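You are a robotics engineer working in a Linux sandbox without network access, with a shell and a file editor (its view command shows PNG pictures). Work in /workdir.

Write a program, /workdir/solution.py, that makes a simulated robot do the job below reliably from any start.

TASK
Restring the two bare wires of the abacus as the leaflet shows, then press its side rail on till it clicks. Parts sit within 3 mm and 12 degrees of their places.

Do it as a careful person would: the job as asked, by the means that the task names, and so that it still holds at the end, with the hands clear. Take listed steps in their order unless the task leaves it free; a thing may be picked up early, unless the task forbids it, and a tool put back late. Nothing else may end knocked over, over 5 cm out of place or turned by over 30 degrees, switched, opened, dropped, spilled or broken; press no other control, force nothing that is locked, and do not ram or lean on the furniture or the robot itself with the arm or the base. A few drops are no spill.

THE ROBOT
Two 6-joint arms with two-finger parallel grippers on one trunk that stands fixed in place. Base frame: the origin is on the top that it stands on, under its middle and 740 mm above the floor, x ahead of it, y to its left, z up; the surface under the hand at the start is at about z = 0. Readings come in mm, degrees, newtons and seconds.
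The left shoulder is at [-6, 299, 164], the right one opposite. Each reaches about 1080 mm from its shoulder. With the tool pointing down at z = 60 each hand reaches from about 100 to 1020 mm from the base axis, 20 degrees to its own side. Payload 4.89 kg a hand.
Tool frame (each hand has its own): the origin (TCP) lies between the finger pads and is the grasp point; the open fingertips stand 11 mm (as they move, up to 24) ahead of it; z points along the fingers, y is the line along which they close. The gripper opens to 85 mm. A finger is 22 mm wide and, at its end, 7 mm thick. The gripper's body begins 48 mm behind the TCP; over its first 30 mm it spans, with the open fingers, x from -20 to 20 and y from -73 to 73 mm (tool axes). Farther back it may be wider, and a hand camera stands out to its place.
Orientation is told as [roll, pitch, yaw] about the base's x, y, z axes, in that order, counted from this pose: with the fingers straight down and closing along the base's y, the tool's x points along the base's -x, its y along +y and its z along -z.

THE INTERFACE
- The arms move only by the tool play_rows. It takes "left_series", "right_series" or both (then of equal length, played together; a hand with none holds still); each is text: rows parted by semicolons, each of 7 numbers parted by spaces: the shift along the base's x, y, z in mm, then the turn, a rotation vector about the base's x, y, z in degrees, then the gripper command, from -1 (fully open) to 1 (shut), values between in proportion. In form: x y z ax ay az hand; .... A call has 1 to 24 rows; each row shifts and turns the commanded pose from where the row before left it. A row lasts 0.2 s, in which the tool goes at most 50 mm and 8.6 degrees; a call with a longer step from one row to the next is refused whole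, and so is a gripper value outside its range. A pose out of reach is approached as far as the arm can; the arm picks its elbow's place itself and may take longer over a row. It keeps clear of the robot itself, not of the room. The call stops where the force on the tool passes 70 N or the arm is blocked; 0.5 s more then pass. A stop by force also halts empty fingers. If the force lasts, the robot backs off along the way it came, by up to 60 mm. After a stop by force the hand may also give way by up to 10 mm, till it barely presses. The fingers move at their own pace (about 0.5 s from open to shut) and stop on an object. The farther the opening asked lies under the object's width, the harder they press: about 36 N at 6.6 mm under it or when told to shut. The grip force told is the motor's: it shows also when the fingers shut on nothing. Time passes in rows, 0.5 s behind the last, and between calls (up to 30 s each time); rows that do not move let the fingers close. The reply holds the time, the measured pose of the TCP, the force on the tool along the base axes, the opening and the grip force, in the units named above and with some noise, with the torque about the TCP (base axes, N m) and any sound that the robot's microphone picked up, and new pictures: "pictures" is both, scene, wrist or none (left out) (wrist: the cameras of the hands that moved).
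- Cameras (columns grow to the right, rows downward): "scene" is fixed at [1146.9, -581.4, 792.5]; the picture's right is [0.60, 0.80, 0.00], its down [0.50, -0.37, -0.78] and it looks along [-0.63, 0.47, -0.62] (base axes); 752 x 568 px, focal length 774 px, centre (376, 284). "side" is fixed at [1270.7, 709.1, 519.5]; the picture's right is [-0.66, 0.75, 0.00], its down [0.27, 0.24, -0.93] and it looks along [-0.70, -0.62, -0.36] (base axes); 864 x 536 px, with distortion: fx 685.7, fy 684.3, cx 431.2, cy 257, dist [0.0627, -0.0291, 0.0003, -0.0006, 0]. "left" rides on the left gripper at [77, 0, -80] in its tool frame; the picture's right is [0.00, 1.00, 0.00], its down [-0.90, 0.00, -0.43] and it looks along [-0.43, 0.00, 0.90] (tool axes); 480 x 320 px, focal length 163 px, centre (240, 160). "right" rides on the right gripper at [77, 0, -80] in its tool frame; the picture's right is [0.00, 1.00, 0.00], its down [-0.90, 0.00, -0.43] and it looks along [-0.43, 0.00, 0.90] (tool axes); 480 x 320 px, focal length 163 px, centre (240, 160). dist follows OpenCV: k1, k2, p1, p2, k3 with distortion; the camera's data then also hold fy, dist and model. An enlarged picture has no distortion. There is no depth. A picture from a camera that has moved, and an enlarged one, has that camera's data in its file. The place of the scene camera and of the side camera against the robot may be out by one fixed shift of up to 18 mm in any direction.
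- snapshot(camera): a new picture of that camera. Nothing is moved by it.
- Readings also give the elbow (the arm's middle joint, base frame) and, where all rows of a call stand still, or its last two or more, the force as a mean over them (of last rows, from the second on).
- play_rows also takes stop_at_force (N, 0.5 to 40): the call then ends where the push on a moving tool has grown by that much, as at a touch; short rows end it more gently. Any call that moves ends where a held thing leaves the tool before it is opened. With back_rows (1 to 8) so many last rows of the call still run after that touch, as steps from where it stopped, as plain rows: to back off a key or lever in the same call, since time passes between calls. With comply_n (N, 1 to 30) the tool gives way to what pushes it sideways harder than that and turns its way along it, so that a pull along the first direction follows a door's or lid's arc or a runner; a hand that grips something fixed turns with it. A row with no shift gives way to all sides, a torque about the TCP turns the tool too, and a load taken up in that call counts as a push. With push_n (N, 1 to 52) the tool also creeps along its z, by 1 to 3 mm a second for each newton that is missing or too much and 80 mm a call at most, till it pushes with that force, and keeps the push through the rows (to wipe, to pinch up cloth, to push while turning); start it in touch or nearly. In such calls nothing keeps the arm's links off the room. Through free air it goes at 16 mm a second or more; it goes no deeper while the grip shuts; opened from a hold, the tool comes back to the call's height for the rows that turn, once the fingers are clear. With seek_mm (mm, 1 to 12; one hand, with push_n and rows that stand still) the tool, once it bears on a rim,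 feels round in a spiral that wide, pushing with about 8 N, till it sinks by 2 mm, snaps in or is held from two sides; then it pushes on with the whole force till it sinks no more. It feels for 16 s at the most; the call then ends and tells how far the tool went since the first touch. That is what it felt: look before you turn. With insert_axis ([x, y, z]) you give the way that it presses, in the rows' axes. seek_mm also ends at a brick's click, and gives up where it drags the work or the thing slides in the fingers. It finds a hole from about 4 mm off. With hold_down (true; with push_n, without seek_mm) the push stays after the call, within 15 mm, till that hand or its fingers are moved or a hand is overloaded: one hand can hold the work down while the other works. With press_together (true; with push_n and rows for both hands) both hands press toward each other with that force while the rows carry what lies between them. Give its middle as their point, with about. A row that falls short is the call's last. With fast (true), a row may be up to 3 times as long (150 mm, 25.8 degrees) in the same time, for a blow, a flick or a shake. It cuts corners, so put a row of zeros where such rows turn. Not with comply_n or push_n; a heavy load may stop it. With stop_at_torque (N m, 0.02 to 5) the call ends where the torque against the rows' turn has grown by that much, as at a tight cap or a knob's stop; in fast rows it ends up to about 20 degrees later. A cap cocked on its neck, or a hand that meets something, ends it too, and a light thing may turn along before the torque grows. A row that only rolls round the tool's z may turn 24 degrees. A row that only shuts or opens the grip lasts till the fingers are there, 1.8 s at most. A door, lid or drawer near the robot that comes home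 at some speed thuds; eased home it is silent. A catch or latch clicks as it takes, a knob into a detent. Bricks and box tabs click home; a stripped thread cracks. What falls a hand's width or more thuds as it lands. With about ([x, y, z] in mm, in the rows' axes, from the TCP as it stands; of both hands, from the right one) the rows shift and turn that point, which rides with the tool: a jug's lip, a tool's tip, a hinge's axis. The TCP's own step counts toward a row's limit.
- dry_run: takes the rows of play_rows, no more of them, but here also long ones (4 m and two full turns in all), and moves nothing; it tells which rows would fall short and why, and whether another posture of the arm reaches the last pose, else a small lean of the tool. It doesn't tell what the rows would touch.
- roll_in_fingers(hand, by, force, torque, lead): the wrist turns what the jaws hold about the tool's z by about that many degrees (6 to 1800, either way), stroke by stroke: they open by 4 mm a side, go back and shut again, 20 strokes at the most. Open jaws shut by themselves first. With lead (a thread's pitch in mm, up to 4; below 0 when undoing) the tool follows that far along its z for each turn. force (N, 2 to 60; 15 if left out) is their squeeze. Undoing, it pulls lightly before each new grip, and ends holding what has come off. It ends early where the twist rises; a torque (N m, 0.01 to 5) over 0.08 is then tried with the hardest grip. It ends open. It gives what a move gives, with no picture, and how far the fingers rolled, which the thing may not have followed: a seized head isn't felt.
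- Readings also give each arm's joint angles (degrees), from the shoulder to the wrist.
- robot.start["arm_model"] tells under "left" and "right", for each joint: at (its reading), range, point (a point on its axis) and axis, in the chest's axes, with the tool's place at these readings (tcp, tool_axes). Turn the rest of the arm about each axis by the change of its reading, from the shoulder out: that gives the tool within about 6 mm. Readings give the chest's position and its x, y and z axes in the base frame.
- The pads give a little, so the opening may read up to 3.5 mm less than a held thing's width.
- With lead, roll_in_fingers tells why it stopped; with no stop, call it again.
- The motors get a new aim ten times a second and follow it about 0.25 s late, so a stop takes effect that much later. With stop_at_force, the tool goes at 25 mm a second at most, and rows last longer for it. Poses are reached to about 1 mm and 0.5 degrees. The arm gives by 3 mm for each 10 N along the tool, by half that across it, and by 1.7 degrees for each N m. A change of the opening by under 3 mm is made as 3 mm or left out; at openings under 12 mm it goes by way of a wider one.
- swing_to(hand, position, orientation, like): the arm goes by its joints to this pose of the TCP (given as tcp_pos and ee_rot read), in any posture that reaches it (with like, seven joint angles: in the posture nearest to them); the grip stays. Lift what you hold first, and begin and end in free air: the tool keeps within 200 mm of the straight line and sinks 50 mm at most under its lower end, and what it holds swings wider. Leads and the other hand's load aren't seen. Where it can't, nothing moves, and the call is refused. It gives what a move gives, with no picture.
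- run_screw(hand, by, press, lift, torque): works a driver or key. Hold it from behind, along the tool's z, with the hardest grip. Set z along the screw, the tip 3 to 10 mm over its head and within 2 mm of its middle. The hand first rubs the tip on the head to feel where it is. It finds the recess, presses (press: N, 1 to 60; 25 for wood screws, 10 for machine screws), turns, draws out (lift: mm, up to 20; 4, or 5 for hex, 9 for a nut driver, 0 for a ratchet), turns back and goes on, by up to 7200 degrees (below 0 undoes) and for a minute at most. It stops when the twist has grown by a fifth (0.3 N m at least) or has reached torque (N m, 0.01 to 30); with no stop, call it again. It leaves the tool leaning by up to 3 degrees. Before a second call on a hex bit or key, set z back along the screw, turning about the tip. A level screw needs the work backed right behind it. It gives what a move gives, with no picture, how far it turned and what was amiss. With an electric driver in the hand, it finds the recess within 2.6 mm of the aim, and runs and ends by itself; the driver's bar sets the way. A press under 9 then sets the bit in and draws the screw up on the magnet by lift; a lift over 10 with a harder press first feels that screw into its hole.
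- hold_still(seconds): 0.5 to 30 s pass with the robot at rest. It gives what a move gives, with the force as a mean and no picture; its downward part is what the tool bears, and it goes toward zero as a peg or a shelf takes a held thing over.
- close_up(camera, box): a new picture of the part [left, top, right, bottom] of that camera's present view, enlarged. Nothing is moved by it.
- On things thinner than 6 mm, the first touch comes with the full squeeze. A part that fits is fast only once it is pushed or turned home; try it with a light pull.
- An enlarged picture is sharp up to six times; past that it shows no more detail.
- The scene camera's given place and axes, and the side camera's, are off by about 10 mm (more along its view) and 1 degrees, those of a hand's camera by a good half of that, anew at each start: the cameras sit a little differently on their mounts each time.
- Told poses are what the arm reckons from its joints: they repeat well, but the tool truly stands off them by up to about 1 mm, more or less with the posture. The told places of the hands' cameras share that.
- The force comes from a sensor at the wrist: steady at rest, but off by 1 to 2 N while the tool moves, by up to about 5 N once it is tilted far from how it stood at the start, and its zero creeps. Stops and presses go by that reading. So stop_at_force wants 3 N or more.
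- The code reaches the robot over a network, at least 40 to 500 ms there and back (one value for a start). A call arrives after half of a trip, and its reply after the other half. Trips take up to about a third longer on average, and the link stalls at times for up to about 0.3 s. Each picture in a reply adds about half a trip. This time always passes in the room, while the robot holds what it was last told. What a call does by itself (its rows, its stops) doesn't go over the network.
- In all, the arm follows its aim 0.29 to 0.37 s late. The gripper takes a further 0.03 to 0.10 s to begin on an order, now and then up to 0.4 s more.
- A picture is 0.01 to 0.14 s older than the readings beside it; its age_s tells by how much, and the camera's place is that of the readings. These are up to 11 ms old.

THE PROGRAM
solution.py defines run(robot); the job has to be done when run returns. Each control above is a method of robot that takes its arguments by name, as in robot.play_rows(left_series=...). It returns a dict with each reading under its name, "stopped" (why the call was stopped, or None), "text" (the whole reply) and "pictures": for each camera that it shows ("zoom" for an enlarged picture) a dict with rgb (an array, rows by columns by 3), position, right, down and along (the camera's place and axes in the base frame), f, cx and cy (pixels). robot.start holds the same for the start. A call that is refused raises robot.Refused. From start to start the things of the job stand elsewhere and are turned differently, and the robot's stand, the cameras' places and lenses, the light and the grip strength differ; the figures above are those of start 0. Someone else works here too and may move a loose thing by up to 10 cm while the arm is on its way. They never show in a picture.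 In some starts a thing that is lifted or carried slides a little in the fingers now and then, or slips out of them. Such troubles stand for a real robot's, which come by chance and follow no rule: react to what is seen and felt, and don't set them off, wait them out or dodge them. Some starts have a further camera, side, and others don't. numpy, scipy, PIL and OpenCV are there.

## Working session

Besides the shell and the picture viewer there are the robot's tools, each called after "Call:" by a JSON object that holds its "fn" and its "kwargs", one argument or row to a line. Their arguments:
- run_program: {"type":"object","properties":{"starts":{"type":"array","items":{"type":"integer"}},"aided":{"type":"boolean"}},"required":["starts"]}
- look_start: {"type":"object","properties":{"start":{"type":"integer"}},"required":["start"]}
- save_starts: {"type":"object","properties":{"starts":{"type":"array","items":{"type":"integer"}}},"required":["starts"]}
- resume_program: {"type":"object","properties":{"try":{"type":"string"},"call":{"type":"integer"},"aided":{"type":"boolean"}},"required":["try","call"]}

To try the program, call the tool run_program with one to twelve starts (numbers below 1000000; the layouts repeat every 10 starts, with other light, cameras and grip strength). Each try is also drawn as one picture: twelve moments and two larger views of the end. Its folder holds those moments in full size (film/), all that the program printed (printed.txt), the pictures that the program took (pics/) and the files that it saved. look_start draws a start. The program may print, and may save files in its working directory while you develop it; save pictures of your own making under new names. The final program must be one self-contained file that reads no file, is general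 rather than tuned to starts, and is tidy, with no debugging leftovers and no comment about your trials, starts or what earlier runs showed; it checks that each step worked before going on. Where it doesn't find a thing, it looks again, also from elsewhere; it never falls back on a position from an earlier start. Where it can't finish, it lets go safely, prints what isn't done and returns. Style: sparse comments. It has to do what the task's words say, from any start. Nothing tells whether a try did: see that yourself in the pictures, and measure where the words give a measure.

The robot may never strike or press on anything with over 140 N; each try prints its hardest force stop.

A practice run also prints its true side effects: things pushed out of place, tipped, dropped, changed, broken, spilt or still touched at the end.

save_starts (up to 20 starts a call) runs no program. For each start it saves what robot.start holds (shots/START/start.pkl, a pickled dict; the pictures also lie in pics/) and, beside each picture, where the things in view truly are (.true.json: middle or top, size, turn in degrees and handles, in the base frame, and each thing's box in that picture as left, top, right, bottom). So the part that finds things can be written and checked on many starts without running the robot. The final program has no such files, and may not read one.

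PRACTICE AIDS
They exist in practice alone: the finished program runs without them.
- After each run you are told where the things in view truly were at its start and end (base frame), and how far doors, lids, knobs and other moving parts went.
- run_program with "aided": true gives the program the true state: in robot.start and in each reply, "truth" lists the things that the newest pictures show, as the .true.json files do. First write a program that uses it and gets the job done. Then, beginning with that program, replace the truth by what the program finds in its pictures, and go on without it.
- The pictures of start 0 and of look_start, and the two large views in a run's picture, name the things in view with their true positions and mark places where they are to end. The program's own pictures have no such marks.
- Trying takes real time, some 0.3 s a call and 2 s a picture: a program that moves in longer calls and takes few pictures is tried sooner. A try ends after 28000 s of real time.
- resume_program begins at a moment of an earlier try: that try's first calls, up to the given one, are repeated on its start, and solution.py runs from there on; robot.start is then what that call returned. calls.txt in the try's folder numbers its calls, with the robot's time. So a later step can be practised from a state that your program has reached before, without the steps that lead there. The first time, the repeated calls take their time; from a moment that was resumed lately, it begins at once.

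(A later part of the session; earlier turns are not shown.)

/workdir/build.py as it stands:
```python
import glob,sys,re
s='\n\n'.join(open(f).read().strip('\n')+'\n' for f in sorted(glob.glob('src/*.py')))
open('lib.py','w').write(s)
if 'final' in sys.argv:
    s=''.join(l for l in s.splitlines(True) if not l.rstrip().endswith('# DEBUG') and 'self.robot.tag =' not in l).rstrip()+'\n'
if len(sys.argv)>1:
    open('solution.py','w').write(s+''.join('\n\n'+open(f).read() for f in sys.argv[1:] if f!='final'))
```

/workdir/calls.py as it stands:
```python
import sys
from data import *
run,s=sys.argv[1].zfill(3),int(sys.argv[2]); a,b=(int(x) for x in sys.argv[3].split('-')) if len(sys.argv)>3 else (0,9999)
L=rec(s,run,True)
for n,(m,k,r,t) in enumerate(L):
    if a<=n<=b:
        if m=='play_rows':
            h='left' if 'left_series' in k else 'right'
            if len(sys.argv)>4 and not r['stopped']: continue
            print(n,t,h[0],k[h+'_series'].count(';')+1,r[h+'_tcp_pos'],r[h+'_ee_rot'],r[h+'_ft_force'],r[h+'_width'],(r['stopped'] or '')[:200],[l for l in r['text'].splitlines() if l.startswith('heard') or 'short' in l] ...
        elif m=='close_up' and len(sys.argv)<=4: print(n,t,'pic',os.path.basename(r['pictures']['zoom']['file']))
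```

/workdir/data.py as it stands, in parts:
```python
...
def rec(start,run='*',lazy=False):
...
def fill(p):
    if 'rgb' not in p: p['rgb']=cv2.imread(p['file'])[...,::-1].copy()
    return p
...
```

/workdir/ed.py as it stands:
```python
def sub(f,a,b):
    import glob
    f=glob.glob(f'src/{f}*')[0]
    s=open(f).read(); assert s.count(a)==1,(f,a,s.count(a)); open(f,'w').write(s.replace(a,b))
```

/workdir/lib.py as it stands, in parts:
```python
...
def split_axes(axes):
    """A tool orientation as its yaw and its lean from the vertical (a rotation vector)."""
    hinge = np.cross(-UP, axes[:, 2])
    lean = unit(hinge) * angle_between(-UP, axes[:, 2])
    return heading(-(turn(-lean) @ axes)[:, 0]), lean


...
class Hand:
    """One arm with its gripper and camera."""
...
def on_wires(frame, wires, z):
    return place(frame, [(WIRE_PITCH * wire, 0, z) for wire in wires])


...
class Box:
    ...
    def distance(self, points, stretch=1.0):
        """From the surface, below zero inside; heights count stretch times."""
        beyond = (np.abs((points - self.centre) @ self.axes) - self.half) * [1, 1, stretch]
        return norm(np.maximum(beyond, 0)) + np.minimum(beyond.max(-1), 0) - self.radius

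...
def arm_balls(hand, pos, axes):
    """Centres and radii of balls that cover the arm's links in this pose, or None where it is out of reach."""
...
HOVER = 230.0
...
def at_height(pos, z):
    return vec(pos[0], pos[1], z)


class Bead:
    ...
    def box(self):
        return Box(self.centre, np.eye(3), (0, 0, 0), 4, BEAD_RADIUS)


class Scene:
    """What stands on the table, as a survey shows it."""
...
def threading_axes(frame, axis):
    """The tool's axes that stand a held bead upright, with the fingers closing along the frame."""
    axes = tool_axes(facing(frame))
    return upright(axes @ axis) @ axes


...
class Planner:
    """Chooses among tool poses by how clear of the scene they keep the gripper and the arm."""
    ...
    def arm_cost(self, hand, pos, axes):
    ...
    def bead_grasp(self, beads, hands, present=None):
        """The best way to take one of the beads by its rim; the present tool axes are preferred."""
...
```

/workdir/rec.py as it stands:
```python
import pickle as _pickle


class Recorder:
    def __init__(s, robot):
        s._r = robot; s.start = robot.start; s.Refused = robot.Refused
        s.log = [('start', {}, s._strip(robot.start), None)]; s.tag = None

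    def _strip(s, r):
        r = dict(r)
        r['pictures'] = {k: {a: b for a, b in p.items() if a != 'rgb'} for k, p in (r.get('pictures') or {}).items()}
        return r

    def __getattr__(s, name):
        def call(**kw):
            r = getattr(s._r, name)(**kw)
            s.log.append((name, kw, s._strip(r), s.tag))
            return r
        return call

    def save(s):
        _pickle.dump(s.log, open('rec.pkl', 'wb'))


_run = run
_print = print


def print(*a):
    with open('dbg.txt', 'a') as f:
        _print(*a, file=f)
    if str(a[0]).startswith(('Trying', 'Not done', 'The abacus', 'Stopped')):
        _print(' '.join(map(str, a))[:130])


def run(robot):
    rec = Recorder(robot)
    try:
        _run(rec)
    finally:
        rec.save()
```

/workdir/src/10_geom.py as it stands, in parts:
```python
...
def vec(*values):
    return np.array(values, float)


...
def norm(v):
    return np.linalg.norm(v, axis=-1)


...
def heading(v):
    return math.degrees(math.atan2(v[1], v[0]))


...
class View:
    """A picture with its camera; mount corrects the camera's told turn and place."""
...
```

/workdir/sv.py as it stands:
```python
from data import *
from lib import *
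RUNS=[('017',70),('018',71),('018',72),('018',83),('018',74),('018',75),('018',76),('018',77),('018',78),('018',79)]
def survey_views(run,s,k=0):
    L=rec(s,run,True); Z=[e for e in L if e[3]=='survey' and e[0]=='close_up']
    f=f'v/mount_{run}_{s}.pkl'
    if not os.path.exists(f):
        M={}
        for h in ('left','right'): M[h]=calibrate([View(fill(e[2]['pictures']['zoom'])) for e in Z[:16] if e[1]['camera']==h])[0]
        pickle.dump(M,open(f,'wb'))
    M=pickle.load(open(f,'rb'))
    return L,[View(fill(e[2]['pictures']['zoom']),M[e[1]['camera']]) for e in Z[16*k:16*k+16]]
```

```bash
cd /workdir && cat > t_c2.py <<'E'
from sv import *
s=99
L=rec(s,'022',True)
ZZ=[e for e in L if e[3]=='survey' and e[0]=='close_up']
G={e[1]['hand']:e[1]['mount'] for e in L if e[0]=='note'}
class R: start=L[0][2]
H=[Hand(R,n) for n in('left','right')]
for k in (0,2):
    V=[View(fill(e[2]['pictures']['zoom']),G[e[1]['camera']]) for e in ZZ[20*k:20*k+20]]
    S=Scene(V,vec(505.3,-120,0,90),None); P=Planner(S,H)
    print(S.tall[1].centre, heading(S.tall[1].axes[:,0]))
    b=min(S.beads,key=lambda b:norm(b.centre[:2]-(628,247)))
    for hh in H:
        ch=P.bead_grasp([b],{hh:0}); pos,ax=ch[2:]
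        wire=on_wires(S.frame,[.5],HOVER-25)[0]; th=threading_axes(S.frame,b.axis@ax)
        poses=[(pos,ax),(at_height(pos,HOVER),ax),(wire,th),(at_height((wire+b.centre)/2,HOVER),th)]
        def info(p,a):
            balls,other=arm_balls(hh,p,a),P.parked[hh]
            return round(P.arm_cost(hh,p,a),1),[round((box.distance(balls[:,:3])-balls[:,3]).min()) for box in S.tall],round((norm(balls[:,None,:3]-other[:,:3])-balls[:,3:]-other[:,3]).min())
        print(hh.name,round(split_axes(ax)[0]),split_axes(ax)[1].round(),*[info(*p) for p in poses],sep='\n   ')
E
python3 t_c2.py
```

```text
[205.43 121.67 133.82] -7.2
left
   50
   [ 5. -4.  0.]
   (np.float64(12.6), [242, -11, 4, 926, 4], 424)
   (np.float64(3.6), [312, 20, 24, 926, 4], 395)
   (np.float64(3.9), [106, 84, 63, 580, 4], 273)
   (np.float64(3.6), [159, 67, 56, 791, 4], 365)
right
   20
   [  7. -20.   0.]
   (np.float64(3.1), [38, 19, 23, 244, 147], 270)
   (np.float64(3.1), [178, 31, 45, 244, 153], 132)
   (np.float64(1.8), [102, 180, 164, 244, 549], 275)
   (np.float64(2.5), [149, 157, 169, 244, 343], 138)
[205.43 121.67 133.82] -7.2
left
   0
   [ 0. -0.  0.]
   (np.float64(6.9), [215, -4, 11, 927, 4], 411)
   (np.float64(3.6), [272, 25, 35, 927, 4], 390)
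   (np.float64(3.9), [107, 75, 63, 580, 4], 283)
   (np.float64(3.7), [149, 61, 58, 758, 4], 356)
right
   10
   [ 1. -7.  0.]
   (np.float64(2.9), [67, 48, 55, 244, 198], 263)
   (np.float64(2.9), [200, 55, 66, 244, 206], 133)
   (np.float64(1.8), [106, 174, 158, 244, 549], 284)
   (np.float64(2.4), [145, 153, 164, 244, 376], 173)
```

```bash
cd /workdir && sed -n 138,160p runs/022_start99/dbg.txt | cut -c1-250; cat >> t_c2.py <<'E'
P=Planner(S,H)
print([(b.colour,b.centre,b.doubt) for b in S.beads if b.doubt<20])
ch=P.bead_grasp([b],{H[0]:0,H[1]:.6}); print(ch[0].name,ch[2])
E
python3 t_c2.py | tail -2; python3 calls.py 22 99 | grep -v pic | sed -n '/^3[2-4][0-9]/p' | cut -c1-100
```

```text
  wires [-0.16 -0.59 -0.    0.01] [1.   0.83]
  held [-0.29  0.04 -0.02] [ 0. -0.  0.] 0.91 22.8
  settled [ 0.15 -0.18 -0.46]
  insert True [ -0.3   0.4 -18.9] [0.1 0.2 0.2] 22.8
  count 1.0
STEP str 1 1
  raw [623.5 154.8  14.6] tilt 32
  sight dark [623.3 154.8  16. ] tilt 0 share 1.00
  raw [626.2 154.8   4.9] tilt 1
  sight dark [625.4 154.8   6. ] tilt 0 share 0.01
Trying again: a bead is not where it was
survey [ 5.05290307e+02 -1.19946228e+02  2.37963930e-02  9.00411967e+01] 1.0 [510.  318.    0.   71.4] 0.85 [('d', 494, -450, 0), ('d', 628, 248, 0), ('l', 704, 28, 0), ('d', 480, 26, 14)]
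  count 0.04
  raw [628.7 246.9  14.2] tilt 5
  sight dark [628.2 246.9  16. ] tilt 0 share 1.00
  raw [628.5 247.1  14.7] tilt 2
  sight dark [627.8 247.   16. ] tilt 0 share 0.85
  plan left 0 [ 0. -0.  0.] [ 0.   0.  19.3]
  grip [-0.2 -0.2 -0.3] 24.0 [0.5 0.  1.2]
  wires [-0.42 -0.48 -0.    0.03] [1.   0.91]
  held [-0.23  0.1   0.  ] [ 0. -0. -0.] 0.82 24.0
  settled [-0.41 -0.19  0.18]
  insert True [  0.2   0.3 -19.5] [1.1 0.  0.4] 24.0
[('dark', array([ 494.  , -450.  ,   16.05]), 0), ('dark', array([628.  , 248.  ,  16.05]), 0), ('light', array([704.  ,  28.  ,   6.05]), 0), ('dark', array([480.  ,  26.  ,   6.05]), np.float32(13.721213))]
left [628.   248.    35.38]
322 survey r 9 [400.3, -220.1, 349.8] [0.1, 25.1, -20.4] [-0.5, 0.9, -0.2] 85.2  []
325 survey r 6 [499.5, -229.3, 350.2] [-0.5, 0.1, 0.0] [-0.3, 0.1, 0.1] 85.2  []
328 survey r 9 [340.3, -439.8, 579.5] [0.3, -0.2, 0.0] [0.0, 0.1, -0.1] 85.2  []
329 survey l 11 [629.9, 69.9, 349.7] [0.2, 0.4, 0.2] [0.8, -0.2, 0.5] 85.2  []
332 survey l 4 [499.6, 20.9, 350.3] [0.1, -0.4, 0.2] [1.6, 0.4, 0.2] 85.2  []
335 survey l 7 [400.7, 19.3, 350.4] [-0.4, 25.2, -25.2] [0.9, 0.3, 1.0] 85.2  []
338 survey l 9 [399.7, 220.9, 350.2] [0.0, 25.1, 20.2] [0.1, 0.4, 1.7] 85.2  []
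341 survey l 6 [500.2, 229.2, 350.4] [0.2, -0.1, -0.2] [0.4, -0.3, 0.2] 85.2  []
344 count l 9 [424.9, -88.7, 219.4] [0.2, -14.9, -0.1] [2.0, 0.8, -0.4] 50.3  []
```

```bash
cd /workdir && grep -h -A5 "plan" runs/022_start*/dbg.txt runs/018_start*/dbg.txt | grep -v "^--" | awk '/plan/{if(l)print l; l=$0; next}{ if($1=="insert") l=l" | "$1" "$2; else if($1=="grip") l=l" | "$0; else if ($1=="Trying") l=l" | "$0}END{print l}' | grep -v -E "plan \w+ -?[0-9]+ \[ ?-?0\. +-?0\. +-?0\.\]" | cut -c1-190
```

```text
  plan left -90 [-21.  -0.   0.] [ 6.  -0.  21.3] |   grip [0.5 0.7 0.4] 22.4 [0.6 0.6 0.5] | insert True
  plan left -110 [-20.   7.   0.] [ 6.   0.  20.3] |   grip [ 0.6 -0.7  0.2] 24.0 [1.1 0.3 1.8] | insert True
  plan left 126 [ 2. -8.  0.] [-55.    0.   19.5] |   grip [0.4 0.5 0.3] 22.1 [ 0.1 -0.3 -0.5]
  plan right 7 [  2. -14.   0.] [ 3.  -0.  19.3] |   grip [-0.2  0.1  1.5] 22.3 [-0.7  0.   1.9]
  plan right 90 [ 0. -1.  0.] [-25.    0.   19.5] |   grip [ 1.2 -0.6  0.2] 22.1 [ 0.  -0.4  1.4]
  plan left -42 [-4. -1.  0.] [-25.   -0.   19.5] | Trying again: the rail is not where it was
  plan left -42 [-4. -1.  0.] [-25.    0.   19.5] | Trying again: the rail is not where it was
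  plan left -42 [-4. -0.  0.] [-25.    0.   19.5] |   grip [0.5 0.8 0.2] 22.1 [0.4 0.3 1.1]
  plan left 84 [-0. -1.  0.] [-25.   -0.   19.5] |   grip [0.6 0.2 0. ] 22.0 [-0.4  0.   0.5]
  plan left 89 [-4.  0.  0.] [-70.    0.   23.5] |   grip [ 0.5 -0.2  1.1] 22.0 [-0.8 -0.4  0.5]
  plan right 17 [ 0.  3. -0.] [-25.    0.   19.5] |   grip [-0.2  0.5  0.7] 22.1 [ 0.7 -0.6  1.9]
  plan left 3 [-1.  0.  0.] [-55.   -0.   19.5] |   grip [ 0.1  0.2 -0.6] 22.0 [-0.1 -0.1  1.3]
  plan left 71 [ 1. 12. -0.] [-25.    0.   19.5] |   grip [1.2 0.2 0.3] 21.9 [0.8 0.6 1.8]
  plan left -80 [-21.  -4.   0.] [ 6.   0.  20.3] |   grip [ 0.1  0.2 -0.1] 22.9 [-0.4 -0.8  0.1] | insert True
  plan left 90 [21. -0.  0.] [ 0.   0.  21.3] |   grip [-0.6  0.4  0.4] 24.1 [-0.1  0.5  0.9] | insert True
  plan left 126 [ 1. -7.  0.] [-70.   -0.   19.5] |   grip [0.4 0.1 0.8] 22.0 [ 0.2 -0.8  1.4]
  plan right 0 [ 1.  0. -0.] [-25.   -0.   19.5] |   grip [-0.3 -0.3  0.2] 22.0 [-1.2 -0.4  0.9]
  plan left -43 [-5.  1.  0.] [-25.    0.   19.5] |   grip [-0.2 -0.3  0.1] 22.1 [-0.9  0.7  0.1]
  plan right 89 [-4.  1.  0.] [-70.    0.   23.5] |   grip [ 0.2  0.5 -0.7] 22.0 [0.5 0.5 0.4] | Trying again: the arm did not get there (stopped in row 6 (right hand): the arm was blocked (
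  plan right 90 [-0. -1.  0.] [-25.    0.   19.5] |   grip [ 0.2 -0.1  0.5] 22.0 [-0.6  0.5  0.3]
  plan right 17 [-1.  3.  0.] [-25.   -0.   19.5] |   grip [ 0.2 -0.   0.6] 22.0 [ 0.3 -0.2  0.8]
  plan right 71 [ 0. 13. -0.] [-40.   -0.   19.5] |   grip [ 0.2 -0.1  0.2] 22.1 [-0.3 -0.8  1. ]
  plan right -4 [ -1. -14.   0.] [ 3.  -0.  19.3] |   grip [0.2 0.7 0.1] 23.2 [-0.8  0.3  1.1]
  plan right 170 [ 1.  7. -0.] [ 0.  -0.  20.3] |   grip [ 0.8 -0.3 -0.1] 22.4 [-2.2 -1.3  0.6] | insert True
```

```bash
cd /workdir && cat > e2.py <<'E'
from ed import sub
sub('50','''                    self.known[key] = crowding + norm(pos - hand.base) / 300''','''                    brushes_leaflet = gaps[1] < 2
                    self.known[key] = crowding + 4 * brushes_leaflet + norm(pos - hand.base) / 300''')
E
python3 e2.py && python3 build.py rec.py && python3 t_c2.py | tail -1 && python3 t_c.py | grep best && cp solution.py v/sol_023.py
```

```text
right [625.56 247.57  36.23]
  best left (10, array([ 1., -7.,  0.]), [205, 1, 16], np.float64(4.0))
  best right (10, array([ 1., -7.,  0.]), [67, 48, 55], np.float64(2.9))
  best left (10, array([  2., -14.,   0.]), [98, -9, 6], np.float64(14.7))
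  best right None
  best left (70, array([ 7., -2.,  0.]), [219, -12, 3], np.float64(16.7))
  best right None
```

Call:
{"fn": "run_program", "kwargs": {
  "starts": [100,101,102,103,104,105,106,107,108,109]
}}

```text
start 100: the program ran to its end; ended at 599 s after 409 calls; force stops 0; side effects: none; picture: runs/023_start100/film.png
truly, at the start (base frame, mm): light abacus bead middle [493.0, -136.0, 16.0], turned 90.0 degrees; light abacus bead middle [559.0, -138.0, 16.0], turned 90.0 degrees; light abacus bead middle [466.0, 360.0, 16.0], turned 53.0 degrees; light abacus bead middle [657.0, -265.0, 16.0], turned 150.0 degrees; dark abacus bead middle [494.0, -251.0, 16.0], turned 90.0 degrees; dark abacus bead middle [553.0, 284.0, 16.0], turned 90.0 degrees; light abacus bead middle [557.0, -194.0, 16.0], turned 90.0 degrees; light abacus bead middle [599.0, 11.0, 6.0], turned -5.0 degrees; light abacus bead middle [532.0, 240.0, 6.0], turned 113.0 degrees; light abacus bead middle [494.0, -194.0, 16.0], turned 90.0 degrees; light abacus bead middle [601.0, -228.0, 16.0], turned -33.0 degrees; dark abacus bead middle [589.0, 343.0, 16.0], turned 90.0 degrees; dark abacus bead middle [556.0, -253.0, 16.0], turned 90.0 degrees; light abacus bead middle [442.0, 312.0, 16.0], turned -67.0 degrees; abacus side rail middle [525.0, 419.0, 26.0], turned -180.0 degrees; open abacus frame middle [505.0, 80.0, 100.0], turned 90.0 degrees
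truly, at the end (base frame, mm): light abacus bead middle [505.0, 80.0, 72.0], turned 90.0 degrees; light abacus bead middle [505.0, 79.0, 107.0], turned 93.0 degrees; light abacus bead middle [505.0, 79.0, 48.0], turned 91.0 degrees; light abacus bead middle [505.0, 80.0, 143.0], turned 160.0 degrees; dark abacus bead middle [505.0, 110.0, 48.0], turned 90.0 degrees; dark abacus bead middle [505.0, 79.0, 95.0], turned 66.0 degrees; light abacus bead middle [505.0, 80.0, 119.0], turned 90.0 degrees; light abacus bead middle [504.0, 110.0, 36.0], turned -67.0 degrees; light abacus bead middle [505.0, 111.0, 72.0], turned -158.0 degrees; light abacus bead middle [505.0, 80.0, 60.0], turned 86.0 degrees; light abacus bead middle [505.0, 80.0, 131.0], turned -25.0 degrees; dark abacus bead middle [505.0, 79.0, 84.0], turned 87.0 degrees; dark abacus bead middle [506.0, 111.0, 60.0], turned 89.0 degrees; light abacus bead middle [505.0, 79.0, 36.0], turned -69.0 degrees; abacus side rail middle [505.0, 80.0, 182.0], turned 90.0 degrees; noodle machine crank middle [276.0, -644.0, 187.0], turned to 0.0 degrees (shut 0.0, open 360.0)
truly, parts that move: noodle machine crank turns from 0 (shut) to 360 (open) degrees: 0 at the start, 0 to 0 on the way, 0 at the end
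Trying again: the grip missed
The abacus is strung and its rail is on.

start 101: the program ran to its end; ended at 612 s after 414 calls; force stops 0; side effects: none; picture: runs/023_start101/film.png
truly, at the start (base frame, mm): light abacus bead middle [493.0, -136.0, 16.0], turned 90.0 degrees; light abacus bead middle [559.0, -138.0, 16.0], turned 90.0 degrees; light abacus bead middle [467.0, 336.0, 16.0], turned -73.0 degrees; light abacus bead middle [656.0, -369.0, 6.0], turned 69.0 degrees; dark abacus bead middle [494.0, -251.0, 16.0], turned 90.0 degrees; dark abacus bead middle [496.0, 242.0, 6.0], turned 170.0 degrees; light abacus bead middle [557.0, -194.0, 16.0], turned 90.0 degrees; light abacus bead middle [429.0, -182.0, 16.0], turned 16.0 degrees; light abacus bead middle [486.0, 285.0, 16.0], turned 90.0 degrees; light abacus bead middle [494.0, -194.0, 16.0], turned 90.0 degrees; light abacus bead middle [624.0, -195.0, 16.0], turned 90.0 degrees; dark abacus bead middle [624.0, 404.0, 16.0], turned -97.0 degrees; dark abacus bead middle [556.0, -253.0, 16.0], turned 90.0 degrees; light abacus bead middle [669.0, 209.0, 6.0], turned 3.0 degrees; abacus side rail middle [506.0, 493.0, 17.0], turned 126.0 degrees; open abacus frame middle [505.0, 80.0, 100.0], turned 90.0 degrees
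truly, at the end (base frame, mm): light abacus bead middle [504.0, 81.0, 48.0], turned 91.0 degrees; light abacus bead middle [505.0, 80.0, 72.0], turned 90.0 degrees; light abacus bead middle [504.0, 81.0, 131.0], turned -73.0 degrees; light abacus bead middle [505.0, 112.0, 72.0], turned -13.0 degrees; dark abacus bead middle [505.0, 81.0, 95.0], turned 91.0 degrees; dark abacus bead middle [505.0, 112.0, 60.0], turned -68.0 degrees; light abacus bead middle [505.0, 80.0, 107.0], turned 92.0 degrees; light abacus bead middle [506.0, 81.0, 60.0], turned 33.0 degrees; light abacus bead middle [505.0, 81.0, 143.0], turned 75.0 degrees; light abacus bead middle [504.0, 81.0, 36.0], turned 91.0 degrees; light abacus bead middle [505.0, 80.0, 119.0], turned 91.0 degrees; dark abacus bead middle [505.0, 112.0, 48.0], turned -106.0 degrees; dark abacus bead middle [505.0, 81.0, 84.0], turned 91.0 degrees; light abacus bead middle [504.0, 112.0, 36.0], turned 7.0 degrees; abacus side rail middle [505.0, 81.0, 182.0], turned 90.0 degrees; noodle machine crank middle [276.0, -644.0, 187.0], turned to 0.0 degrees (shut 0.0, open 360.0)
truly, parts that move: noodle machine crank turns from 0 (shut) to 360 (open) degrees: 0 at the start, 0 to 0 on the way, 0 at the end
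Trying again: a bead is not where it was
The abacus is strung and its rail is on.

start 102: the program ran to its end; ended at 726 s after 427 calls; force stops 0; side effects: none; picture: runs/023_start102/film.png
truly, at the start (base frame, mm): light abacus bead middle [493.0, -336.0, 16.0], turned 90.0 degrees; light abacus bead middle [559.0, -338.0, 16.0], turned 90.0 degrees; light abacus bead middle [488.0, 152.0, 16.0], turned -107.0 degrees; light abacus bead middle [701.0, -325.0, 6.0], turned 109.0 degrees; dark abacus bead middle [494.0, -451.0, 16.0], turned 90.0 degrees; dark abacus bead middle [598.0, 41.0, 6.0], turned -8.0 degrees; light abacus bead middle [557.0, -394.0, 16.0], turned 90.0 degrees; light abacus bead middle [626.0, -335.0, 16.0], turned 90.0 degrees; light abacus bead middle [486.0, 85.0, 16.0], turned 90.0 degrees; light abacus bead middle [582.0, -441.0, 16.0], turned -79.0 degrees; light abacus bead middle [624.0, -442.0, 16.0], turned -8.0 degrees; dark abacus bead middle [590.0, 143.0, 16.0], turned 90.0 degrees; dark abacus bead middle [536.0, -437.0, 16.0], turned -119.0 degrees; light abacus bead middle [412.0, 304.0, 6.0], turned -119.0 degrees; abacus side rail middle [525.0, 219.0, 26.0], turned -180.0 degrees; open abacus frame middle [505.0, -120.0, 100.0], turned 90.0 degrees
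truly, at the end (base frame, mm): light abacus bead middle [506.0, -120.0, 36.0], turned 91.0 degrees; light abacus bead middle [505.0, -120.0, 72.0], turned 91.0 degrees; light abacus bead middle [505.0, -90.0, 36.0], turned -89.0 degrees; light abacus bead middle [505.0, -121.0, 131.0], turned 114.0 degrees; dark abacus bead middle [505.0, -120.0, 84.0], turned 89.0 degrees; dark abacus bead middle [505.0, -89.0, 60.0], turned 70.0 degrees; light abacus bead middle [505.0, -120.0, 60.0], turned 83.0 degrees; light abacus bead middle [505.0, -121.0, 119.0], turned 91.0 degrees; light abacus bead middle [505.0, -120.0, 143.0], turned 110.0 degrees; light abacus bead middle [505.0, -120.0, 48.0], turned -69.0 degrees; light abacus bead middle [505.0, -120.0, 107.0], turned -13.0 degrees; dark abacus bead middle [506.0, -89.0, 48.0], turned 90.0 degrees; dark abacus bead middle [505.0, -120.0, 95.0], turned -117.0 degrees; light abacus bead middle [505.0, -89.0, 72.0], turned -119.0 degrees; abacus side rail middle [505.0, -120.0, 182.0], turned 90.0 degrees
The abacus is strung and its rail is on.

start 103: the program ran to its end; ended at 721 s after 507 calls; force stops 0; side effects: none; picture: runs/023_start103/film.png
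truly, at the start (base frame, mm): light abacus bead middle [493.0, -336.0, 16.0], turned 90.0 degrees; light abacus bead middle [559.0, -338.0, 16.0], turned 90.0 degrees; light abacus bead middle [485.0, 172.0, 16.0], turned -99.0 degrees; light abacus bead middle [440.0, -541.0, 6.0], turned 65.0 degrees; dark abacus bead middle [494.0, -452.0, 16.0], turned 90.0 degrees; dark abacus bead middle [599.0, 56.0, 16.0], turned -89.0 degrees; light abacus bead middle [557.0, -394.0, 16.0], turned 90.0 degrees; light abacus bead middle [619.0, -199.0, 6.0], turned -51.0 degrees; light abacus bead middle [486.0, 85.0, 16.0], turned 90.0 degrees; light abacus bead middle [494.0, -394.0, 16.0], turned 90.0 degrees; light abacus bead middle [624.0, -395.0, 16.0], turned 90.0 degrees; dark abacus bead middle [610.0, 102.0, 16.0], turned 132.0 degrees; dark abacus bead middle [556.0, -453.0, 16.0], turned 90.0 degrees; light abacus bead middle [677.0, 154.0, 11.0], turned -84.0 degrees; abacus side rail middle [544.0, 303.0, 12.0], turned 163.0 degrees; open abacus frame middle [505.0, -120.0, 100.0], turned 90.0 degrees
truly, at the end (base frame, mm): light abacus bead middle [506.0, -121.0, 36.0], turned 91.0 degrees; light abacus bead middle [505.0, -120.0, 72.0], turned 114.0 degrees; light abacus bead middle [505.0, -89.0, 36.0], turned -84.0 degrees; light abacus bead middle [505.0, -121.0, 107.0], turned 69.0 degrees; dark abacus bead middle [504.0, -121.0, 95.0], turned 91.0 degrees; dark abacus bead middle [505.0, -90.0, 48.0], turned -67.0 degrees; light abacus bead middle [506.0, -121.0, 60.0], turned 88.0 degrees; light abacus bead middle [505.0, -120.0, 131.0], turned -74.0 degrees; light abacus bead middle [505.0, -121.0, 143.0], turned 110.0 degrees; light abacus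 bead middle [506.0, -121.0, 48.0], turned 91.0 degrees; light abacus bead middle [505.0, -121.0, 119.0], turned 91.0 degrees; dark abacus bead middle [505.0, -89.0, 60.0], turned 127.0 degrees; dark abacus bead middle [505.0, -120.0, 84.0], turned 91.0 degrees; light abacus bead middle [505.0, -89.0, 72.0], turned -133.0 degrees; abacus side rail middle [505.0, -120.0, 182.0], turned 90.0 degrees
Trying again: the rail did not go over its pegs
The abacus is strung and its rail is on.

start 104: the program ran to its end; ended at 693 s after 441 calls; force stops 0; side effects: none; picture: runs/023_start104/film.png
truly, at the start (base frame, mm): light abacus bead middle [493.0, -336.0, 16.0], turned 90.0 degrees; light abacus bead middle [559.0, -338.0, 16.0], turned 90.0 degrees; light abacus bead middle [504.0, 122.0, 16.0], turned 155.0 degrees; light abacus bead middle [417.0, -522.0, 6.0], turned -131.0 degrees; dark abacus bead middle [472.0, -452.0, 16.0], turned 61.0 degrees; dark abacus bead middle [592.0, 60.0, 6.0], turned 107.0 degrees; light abacus bead middle [557.0, -394.0, 16.0], turned 90.0 degrees; light abacus bead middle [425.0, -186.0, 6.0], turned 152.0 degrees; light abacus bead middle [547.0, 69.0, 11.0], turned -56.0 degrees; light abacus bead middle [494.0, -394.0, 16.0], turned 90.0 degrees; light abacus bead middle [624.0, -395.0, 16.0], turned 90.0 degrees; dark abacus bead middle [596.0, 159.0, 16.0], turned 86.0 degrees; dark abacus bead middle [556.0, -453.0, 16.0], turned 90.0 degrees; light abacus bead middle [680.0, -47.0, 6.0], turned 149.0 degrees; abacus side rail middle [630.0, 291.0, 16.0], turned 138.0 degrees; open abacus frame middle [505.0, -120.0, 100.0], turned 90.0 degrees
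truly, at the end (base frame, mm): light abacus bead middle [505.0, -119.0, 48.0], turned 88.0 degrees; light abacus bead middle [505.0, -120.0, 72.0], turned 90.0 degrees; light abacus bead middle [506.0, -119.0, 143.0], turned 158.0 degrees; light abacus bead middle [505.0, -119.0, 60.0], turned -125.0 degrees; dark abacus bead middle [505.0, -119.0, 95.0], turned 60.0 degrees; dark abacus bead middle [506.0, -88.0, 60.0], turned 16.0 degrees; light abacus bead middle [505.0, -119.0, 107.0], turned 90.0 degrees; light abacus bead middle [505.0, -120.0, 131.0], turned 164.0 degrees; light abacus bead middle [506.0, -89.0, 36.0], turned 26.0 degrees; light abacus bead middle [505.0, -119.0, 36.0], turned 88.0 degrees; light abacus bead middle [506.0, -119.0, 119.0], turned 88.0 degrees; dark abacus bead middle [505.0, -89.0, 48.0], turned 81.0 degrees; dark abacus bead middle [505.0, -120.0, 84.0], turned 91.0 degrees; light abacus bead middle [505.0, -88.0, 72.0], turned 169.0 degrees; abacus side rail middle [505.0, -119.0, 182.0], turned 90.0 degrees
Trying again: the rail sits askew in the fingers
The abacus is strung and its rail is on.

start 105: the program ran to its end; ended at 611 s after 381 calls; force stops 0; side effects: none; picture: runs/023_start105/film.png
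truly, at the start (base frame, mm): light abacus bead middle [493.0, -136.0, 16.0], turned 90.0 degrees; light abacus bead middle [559.0, -138.0, 16.0], turned 90.0 degrees; light abacus bead middle [499.0, 352.0, 16.0], turned 139.0 degrees; light abacus bead middle [531.0, -370.0, 6.0], turned -85.0 degrees; dark abacus bead middle [472.0, -236.0, 16.0], turned -15.0 degrees; dark abacus bead middle [535.0, 259.0, 16.0], turned 73.0 degrees; light abacus bead middle [557.0, -194.0, 16.0], turned 90.0 degrees; light abacus bead middle [670.0, -3.0, 6.0], turned 150.0 degrees; light abacus bead middle [495.0, 285.0, 16.0], turned 92.0 degrees; light abacus bead middle [494.0, -194.0, 16.0], turned 90.0 degrees; light abacus bead middle [624.0, -195.0, 16.0], turned 90.0 degrees; dark abacus bead middle [597.0, 345.0, 16.0], turned 92.0 degrees; dark abacus bead middle [556.0, -253.0, 16.0], turned 90.0 degrees; light abacus bead middle [648.0, 528.0, 6.0], turned 12.0 degrees; abacus side rail middle [427.0, 379.0, 18.0], turned 84.0 degrees; open abacus frame middle [505.0, 80.0, 100.0], turned 90.0 degrees
truly, at the end (base frame, mm): light abacus bead middle [505.0, 80.0, 48.0], turned 93.0 degrees; light abacus bead middle [505.0, 80.0, 60.0], turned 91.0 degrees; light abacus bead middle [506.0, 80.0, 119.0], turned 142.0 degrees; light abacus bead middle [505.0, 111.0, 36.0], turned -77.0 degrees; dark abacus bead middle [506.0, 80.0, 95.0], turned -30.0 degrees; dark abacus bead middle [505.0, 111.0, 60.0], turned 69.0 degrees; light abacus bead middle [505.0, 81.0, 107.0], turned 90.0 degrees; light abacus bead middle [505.0, 80.0, 143.0], turned 163.0 degrees; light abacus bead middle [505.0, 80.0, 131.0], turned 110.0 degrees; light abacus bead middle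 [505.0, 81.0, 36.0], turned 85.0 degrees; light abacus bead middle [505.0, 81.0, 72.0], turned 90.0 degrees; dark abacus bead middle [505.0, 111.0, 48.0], turned 95.0 degrees; dark abacus bead middle [505.0, 81.0, 84.0], turned 90.0 degrees; light abacus bead middle [505.0, 111.0, 72.0], turned 32.0 degrees; abacus side rail middle [505.0, 80.0, 182.0], turned 90.0 degrees; noodle machine crank middle [276.0, -644.0, 187.0], turned to 0.0 degrees (shut 0.0, open 360.0)
truly, parts that move: noodle machine crank turns from 0 (shut) to 360 (open) degrees: 0 at the start, 0 to 0 on the way, 0 at the end
The abacus is strung and its rail is on.

start 106: the program ran to its end; ended at 1220 s after 633 calls; force stops 0; side effects: none; picture: runs/023_start106/film.png
truly, at the start (base frame, mm): light abacus bead middle [493.0, -336.0, 16.0], turned 90.0 degrees; light abacus bead middle [559.0, -338.0, 16.0], turned 90.0 degrees; light abacus bead middle [485.0, 123.0, 16.0], turned -12.0 degrees; light abacus bead middle [703.0, -341.0, 6.0], turned -30.0 degrees; dark abacus bead middle [494.0, -451.0, 16.0], turned 90.0 degrees; dark abacus bead middle [581.0, 59.0, 6.0], turned 24.0 degrees; light abacus bead middle [557.0, -394.0, 16.0], turned 90.0 degrees; light abacus bead middle [432.0, -411.0, 16.0], turned 8.0 degrees; light abacus bead middle [493.0, 77.0, 16.0], turned 31.0 degrees; light abacus bead middle [494.0, -394.0, 16.0], turned 90.0 degrees; light abacus bead middle [624.0, -395.0, 16.0], turned 90.0 degrees; dark abacus bead middle [592.0, 161.0, 16.0], turned 91.0 degrees; dark abacus bead middle [567.0, -438.0, 16.0], turned 126.0 degrees; light abacus bead middle [430.0, 226.0, 16.0], turned 5.0 degrees; abacus side rail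 middle [576.0, 319.0, 15.0], turned 89.0 degrees; open abacus frame middle [505.0, -120.0, 100.0], turned 90.0 degrees
truly, at the end (base frame, mm): light abacus bead middle [505.0, -120.0, 36.0], turned 89.0 degrees; light abacus bead middle [505.0, -120.0, 107.0], turned 90.0 degrees; light abacus bead middle [505.0, -119.0, 143.0], turned -16.0 degrees; light abacus bead middle [505.0, -119.0, 131.0], turned -17.0 degrees; dark abacus bead middle [505.0, -119.0, 95.0], turned 89.0 degrees; dark abacus bead middle [505.0, -89.0, 60.0], turned -72.0 degrees; light abacus bead middle [504.0, -120.0, 72.0], turned 92.0 degrees; light abacus bead middle [505.0, -120.0, 60.0], turned 18.0 degrees; light abacus bead middle [505.0, -89.0, 36.0], turned 46.0 degrees; light abacus bead middle [504.0, -120.0, 48.0], turned 92.0 degrees; light abacus bead middle [505.0, -120.0, 119.0], turned 92.0 degrees; dark abacus bead middle [505.0, -89.0, 48.0], turned 126.0 degrees; dark abacus bead middle [505.0, -120.0, 84.0], turned 114.0 degrees; light abacus bead middle [504.0, -89.0, 72.0], turned 14.0 degrees; abacus side rail middle [556.0, 327.0, 18.0], turned 84.0 degrees
Trying again: the grip missed
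Trying again: a part slipped out of the fingers
Trying again: the rail is not where it was
Trying again: the rail is not where it was
Trying again: the rail is not where it was
Trying again: the rail is not where it was
Trying again: the rail is not where it was
Not done: laying the rail on; pressing the rail home

start 107: the program ran to its end; ended at 612 s after 430 calls; force stops 0; side effects: none; picture: runs/023_start107/film.png
truly, at the start (base frame, mm): light abacus bead middle [493.0, -336.0, 16.0], turned 90.0 degrees; light abacus bead middle [559.0, -338.0, 16.0], turned 90.0 degrees; light abacus bead middle [510.0, 126.0, 16.0], turned 10.0 degrees; light abacus bead middle [412.0, -420.0, 16.0], turned 81.0 degrees; dark abacus bead middle [494.0, -451.0, 16.0], turned 90.0 degrees; dark abacus bead middle [530.0, 62.0, 16.0], turned 55.0 degrees; light abacus bead middle [557.0, -394.0, 16.0], turned 90.0 degrees; light abacus bead middle [433.0, -365.0, 16.0], turned 7.0 degrees; light abacus bead middle [601.0, 38.0, 6.0], turned 140.0 degrees; light abacus bead middle [494.0, -394.0, 16.0], turned 90.0 degrees; light abacus bead middle [624.0, -395.0, 16.0], turned 90.0 degrees; dark abacus bead middle [610.0, 151.0, 16.0], turned -28.0 degrees; dark abacus bead middle [556.0, -453.0, 16.0], turned 90.0 degrees; light abacus bead middle [685.0, -96.0, 6.0], turned 180.0 degrees; abacus side rail middle [523.0, 234.0, 23.0], turned -163.0 degrees; open abacus frame middle [505.0, -120.0, 100.0], turned 90.0 degrees
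truly, at the end (base frame, mm): light abacus bead middle [504.0, -119.0, 60.0], turned 89.0 degrees; light abacus bead middle [505.0, -119.0, 72.0], turned 89.0 degrees; light abacus bead middle [504.0, -120.0, 143.0], turned 1.0 degrees; light abacus bead middle [505.0, -120.0, 107.0], turned 106.0 degrees; dark abacus bead middle [504.0, -119.0, 95.0], turned 89.0 degrees; dark abacus bead middle [505.0, -88.0, 48.0], turned 28.0 degrees; light abacus bead middle [505.0, -119.0, 119.0], turned 91.0 degrees; light abacus bead middle [504.0, -120.0, 36.0], turned 15.0 degrees; light abacus bead middle [505.0, -88.0, 36.0], turned 57.0 degrees; light abacus bead middle [504.0, -119.0, 48.0], turned 89.0 degrees; light abacus bead middle [504.0, -120.0, 131.0], turned 84.0 degrees; dark abacus bead middle [504.0, -120.0, 84.0], turned -23.0 degrees; dark abacus bead middle [505.0, -89.0, 60.0], turned 90.0 degrees; light abacus bead middle [506.0, -88.0, 72.0], turned -179.0 degrees; abacus side rail middle [505.0, -119.0, 182.0], turned -90.0 degrees
Trying again: the grip missed
The abacus is strung and its rail is on.

start 108: the program ran to its end; ended at 667 s after 430 calls; force stops 0; side effects: none; picture: runs/023_start108/film.png
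truly, at the start (base frame, mm): light abacus bead middle [493.0, -86.0, 16.0], turned 90.0 degrees; light abacus bead middle [559.0, -88.0, 16.0], turned 90.0 degrees; light abacus bead middle [514.0, 411.0, 16.0], turned -100.0 degrees; light abacus bead middle [391.0, -281.0, 6.0], turned -22.0 degrees; dark abacus bead middle [474.0, -187.0, 16.0], turned 34.0 degrees; dark abacus bead middle [590.0, 329.0, 16.0], turned -81.0 degrees; light abacus bead middle [557.0, -144.0, 16.0], turned 90.0 degrees; light abacus bead middle [664.0, 2.0, 6.0], turned 123.0 degrees; light abacus bead middle [486.0, 335.0, 16.0], turned 90.0 degrees; light abacus bead middle [494.0, -144.0, 16.0], turned 90.0 degrees; light abacus bead middle [624.0, -145.0, 16.0], turned 90.0 degrees; dark abacus bead middle [590.0, 393.0, 16.0], turned 90.0 degrees; dark abacus bead middle [556.0, -203.0, 16.0], turned 90.0 degrees; light abacus bead middle [674.0, 425.0, 10.0], turned 110.0 degrees; abacus side rail middle [583.0, 547.0, 8.0], turned -177.0 degrees; open abacus frame middle [505.0, 130.0, 100.0], turned 90.0 degrees
truly, at the end (base frame, mm): light abacus bead middle [506.0, 130.0, 60.0], turned 89.0 degrees; light abacus bead middle [505.0, 129.0, 107.0], turned 90.0 degrees; light abacus bead middle [505.0, 129.0, 36.0], turned -114.0 degrees; light abacus bead middle [505.0, 129.0, 143.0], turned -24.0 degrees; dark abacus bead middle [505.0, 129.0, 84.0], turned 12.0 degrees; dark abacus bead middle [505.0, 161.0, 48.0], turned -19.0 degrees; light abacus bead middle [505.0, 130.0, 131.0], turned 91.0 degrees; light abacus bead middle [505.0, 129.0, 119.0], turned 110.0 degrees; light abacus bead middle [506.0, 129.0, 48.0], turned 93.0 degrees; light abacus bead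 middle [505.0, 130.0, 72.0], turned 84.0 degrees; light abacus bead middle [505.0, 161.0, 36.0], turned 156.0 degrees; dark abacus bead middle [505.0, 129.0, 95.0], turned 90.0 degrees; dark abacus bead middle [505.0, 161.0, 60.0], turned 90.0 degrees; light abacus bead middle [505.0, 161.0, 72.0], turned -155.0 degrees; abacus side rail middle [505.0, 130.0, 182.0], turned -90.0 degrees; noodle machine crank middle [276.0, -594.0, 187.0], turned to 0.0 degrees (shut 0.0, open 360.0)
truly, parts that move: noodle machine crank turns from 0 (shut) to 360 (open) degrees: 0 at the start, 0 to 0 on the way, 0 at the end
Trying again: a part slipped out of the fingers
The abacus is strung and its rail is on.

start 109: the program ran to its end; ended at 731 s after 431 calls; force stops 0; side effects: none; picture: runs/023_start109/film.png
truly, at the start (base frame, mm): light abacus bead middle [493.0, -336.0, 16.0], turned 90.0 degrees; light abacus bead middle [559.0, -338.0, 16.0], turned 90.0 degrees; light abacus bead middle [473.0, 149.0, 16.0], turned 171.0 degrees; light abacus bead middle [664.0, -471.0, 16.0], turned -111.0 degrees; dark abacus bead middle [494.0, -451.0, 16.0], turned 90.0 degrees; dark abacus bead middle [600.0, 29.0, 6.0], turned -7.0 degrees; light abacus bead middle [557.0, -394.0, 16.0], turned 90.0 degrees; light abacus bead middle [634.0, -240.0, 6.0], turned 23.0 degrees; light abacus bead middle [557.0, 89.0, 16.0], turned 150.0 degrees; light abacus bead middle [494.0, -394.0, 16.0], turned 90.0 degrees; light abacus bead middle [624.0, -395.0, 16.0], turned 90.0 degrees; dark abacus bead middle [623.0, 155.0, 16.0], turned 78.0 degrees; dark abacus bead middle [556.0, -453.0, 16.0], turned 90.0 degrees; light abacus bead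 middle [702.0, 29.0, 6.0], turned 104.0 degrees; abacus side rail middle [509.0, 318.0, 17.0], turned -109.0 degrees; open abacus frame middle [505.0, -120.0, 100.0], turned 90.0 degrees
truly, at the end (base frame, mm): light abacus bead middle [505.0, -120.0, 36.0], turned 91.0 degrees; light abacus bead middle [505.0, -119.0, 60.0], turned 90.0 degrees; light abacus bead middle [505.0, -119.0, 143.0], turned 164.0 degrees; light abacus bead middle [505.0, -119.0, 131.0], turned -103.0 degrees; dark abacus bead middle [505.0, -119.0, 84.0], turned 92.0 degrees; dark abacus bead middle [505.0, -89.0, 48.0], turned 7.0 degrees; light abacus bead middle [505.0, -119.0, 72.0], turned 89.0 degrees; light abacus bead middle [505.0, -119.0, 119.0], turned 22.0 degrees; light abacus bead middle [504.0, -89.0, 36.0], turned 170.0 degrees; light abacus bead middle [505.0, -119.0, 48.0], turned 103.0 degrees; light abacus bead middle [505.0, -120.0, 107.0], turned 93.0 degrees; dark abacus bead middle [505.0, -88.0, 60.0], turned 58.0 degrees; dark abacus bead middle [505.0, -119.0, 95.0], turned 93.0 degrees; light abacus bead middle [505.0, -88.0, 72.0], turned 125.0 degrees; abacus side rail middle [505.0, -119.0, 182.0], turned -90.0 degrees
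Trying again: a bead is not where it was
The abacus is strung and its rail is on.
```

```bash
cd /workdir; sed -n '/STEP lay/,$p' runs/023_start106/dbg.txt | cut -c1-200; echo; sed -n '/STEP lay/,$p' runs/023_start103/dbg.txt | cut -c1-170; cat t_rv.py
```

```text
STEP lay
  rail [576.2 319.3  17.1] [  0.3  -3.9 -91.2] 0.81
  plan left 89 [-4. -0.  0.] [-70.   -0.   23.5]
  close 0.8333333333333334
  grip [-0.1 -0.4  0.1] 22.1 [-0.2 -0.3  0.8]
Trying again: a part slipped out of the fingers
survey [ 5.05350134e+02 -1.19737412e+02 -3.36753509e-02  8.96595389e+01] 1.0 [556.  326.    0.   84.6] 0.89 [('d', 478, 26, 16)]
  rail [ 509.1 -127.6  180.1] [-43.6  -2.3  88.8] 0.28
  rail on [10.2 10.1]
  rail [561.1 323.5  18.8] [-38.1   3.   83.7] 0.4
Trying again: the rail is not where it was
survey [ 5.05350134e+02 -1.19737412e+02 -3.36753509e-02  8.96595389e+01] 1.0 [556. 326.   0.  84.] 0.87 [('d', 478, 26, 15)]
  rail [ 509.7 -127.8  180.3] [-40.8  -2.   88.9] 0.24
  rail on [10.3 10.3]
  rail [566.3 323.9  27.9] [109.5   1.8  83.3] 0.49
Trying again: the rail is not where it was
survey [ 5.05350134e+02 -1.19737412e+02 -3.36753509e-02  8.96595389e+01] 1.0 [556. 326.   0.  84.] 0.88 [('d', 480, 26, 16)]
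  rail [ 509.2 -116.7  174.1] [-54.7   1.   90. ] 0.23
  rail on [ 7.9 10.8]
  rail [556.  326.8  16.2] [92.2  1.9 83.4] 0.33
Trying again: the rail is not where it was
survey [ 5.05350134e+02 -1.19737412e+02 -3.36753509e-02  8.96595389e+01] 1.0 [556.  326.    0.   84.6] 0.89 [('d', 478, 26, 16)]
  rail [ 509.6 -127.6  180.5] [-40.5  -1.9  88.9] 0.26
  rail on [ 9.9 10.1]
  rail [556.5 326.   19.8] [89.7  3.4 83.7] 0.47
Trying again: the rail is not where it was
survey [ 5.05350134e+02 -1.19737412e+02 -3.36753509e-02  8.96595389e+01] 1.0 [556. 326.   0.  84.] 0.87 [('d', 478, 26, 15)]
  rail [ 508.  -118.2  168.6] [146.7  -0.4  93.2] 0.24
  rail on [17.3 13.5]
  rail [566.6 323.5  31.3] [107.    2.7  83.6] 0.47
Trying again: the rail is not where it was
Not done: laying the rail on; pressing the rail home

STEP lay
gauge left [-0.03  0.14 -0.05 -0.25  0.31 -1.4 ] [ 5.0466e+02 -1.1947e+02 -1.0000e-02  9.0010e+01] [1.   0.95 0.8  1.   1.  ]
  rail [543.7 304.8  13.8] [-26.7   0.1 -16.7] 0.67
  plan left -17 [ 0.  0. -0.] [-55.   -0.   19.5]
  close 1.0
  grip [ 0.3  0.  -0. ] 22.0 [-0.5  0.   1. ]
  wires [ 0.   -0.49 -0.    0.02] [0.89 0.5 ]
  held [ 0.11 -0.26  2.55] [-0.01  0.32  0.  ] 1.0 22.0
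  settled [-0.18 -0.4   0.44] [-0.02 -0.11 -0.13]
  lowered 13.3 [-0.8  0.7  0.1]  True
  held [ 0.1  -0.22  0.6 ] [-0.    0.11  0.  ] 1.0 22.0
  settled [-0.21 -0.09  0.16] [ 0.37  0.19 -0.13]
  lowered 6.9 [0.  1.1 2. ]  True
  held [-0.01 -0.03  0.38] [-0.01  0.07  0.  ] 1.0 22.0
  settled [ 0.08 -0.17  0.17] [ 0.1  -0.12 -0.03]
  lowered 6.7 [-0.5  0.6  2.4]  True
  held [-0.11 -0.24 -0.25] [-0.    0.02  0.  ] 1.0 22.0
  settled [0.45 0.12 0.12] [ 0.08  0.08 -0.03]
  lowered 9.4 [-0.9  0.9 -0.2]  True
  held [ 0.07 -0.11 -0.07] [-0.    0.03  0.  ] 1.0 22.0
  settled [ 0.32 -0.29 -0.23] [-0.15 -0.12  0.07]
  lowered 7.0 [-0.2  0.4  1.6]  True
  held [ 0.2   0.09 -0.24] [-0.01  0.01  0.  ] 1.0 22.0
  settled [0.74 0.47 0.04] [ 0.24 -0.23  0.27]
  lowered 8.6 [-0.7  1.1  1.3]  True
Trying again: the rail did not go over its pegs
  lay [0. 0. 1.] [ 407.9 -112.2   12.2]
survey [ 5.04764928e+02 -1.20490701e+02 -3.14812598e-03  9.01129105e+01] 1.0 [ 408.  -114.     0.   -89.4] 0.85 [('d', 480, 26, 15)]
  rail [ 503.  -133.   166.2] [-2.9 -3.5 91.9] 0.28
  rail on [26.  16.3]
  rail [ 408.1 -113.     9.3] [ -0.2   0.3 -89.5] 0.9
  plan right -89 [ 0.  0. -0.] [-25.    0.   19.5]
  close 1.0
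  grip [-0.2  0.2  0.5] 22.0 [ 0.  -0.4  0.7]
  wires [ 0.63  0.04  0.   -0.06] [0.82 0.44]
  held [-0.54  0.28 -1.93] [-0.   -0.44  0.  ] 1.0 22.0
  settled [-0.13 -0.18 -0.01] [-0.06 -0.1  -0.15]
  lowered 3.3 [ 0.1 -0.3  0.6]  True
  rail [ 504.3 -120.1  184.5] [ 0.4 -0.1 90.2] 0.9
  rail on [2.3 3.1]
STEP pre
  touch [ 0.1 -0.1  0.3] [ 0.7 -0.4  0.9] 
  push 12 [0.6 0.1 0. ] [-0.2 -1.1 11.8] 
  push 22 [ 0.9 -0.2 -0.6] [-1.9 -1.9 21.3] heard: snap
  rail [ 504.6 -120.2  183.2] [ 0.3 -0.  90. ] 0.92
  rail on [1.4 1.5]
The abacus is strung and its rail is on.
from data import *
from lib import *
import sys
def rail_sets(run,s):
    """[(tag, [views], printed centre, printed euler, share, close view)]"""
    L=rec(s,run,True); M={}; out=[]; cur=[]
    T=[l for l in open(f'runs/{run}_start{s}/dbg.txt').read().splitlines() if l.startswith('  rail [')]
    for n,e in enumerate(L):
        if e[0]=='note': M[e[1]['hand']]=e[1]['mount']
        if e[0]=='close_up' and e[3] in('rail','railcheck'):
            if not cur and L[n+1][0]!='close_up':
                out[-1].append(View(fill(e[2]['pictures']['zoom']),M[e[1]['camera']])); continue
            cur.append(View(fill(e[2]['pictures']['zoom']),M.get(e[1]['camera'])))
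            if len(cur)==4:
                l=T[len(out)]; a=[np.array(x.split(']')[0].split(),float) for x in l.split('[')[1:]]
                out.append([e[3],list(zip(cur,(-1,1,-1,1))),a[0],Rotation.from_euler('xyz',a[1],degrees=True).as_matrix(),float(l.split()[-1])]); cur=[]
    return out
def draw(v,c,ax):
    im=show(v)
    for end in(-1,1): dots(im,v.project(plate_outline(v,c,ax,end)[1]))
    return im
if __name__=='__main__':
    R=rail_sets(sys.argv[1],int(sys.argv[2])); rows=[]
    for k in map(int,sys.argv[3:]):
        r=R[k]; print(r[0],r[2],r[4]); V=[v for v,_ in r[1]]+r[5:6]
        ims=[draw(v,r[2],r[3])[:,60:420] for v in V]; rows.append(np.hstack((ims+[0*ims[0]])[:5]))
    cv2.imwrite('v/a.png',np.vstack(rows))
```

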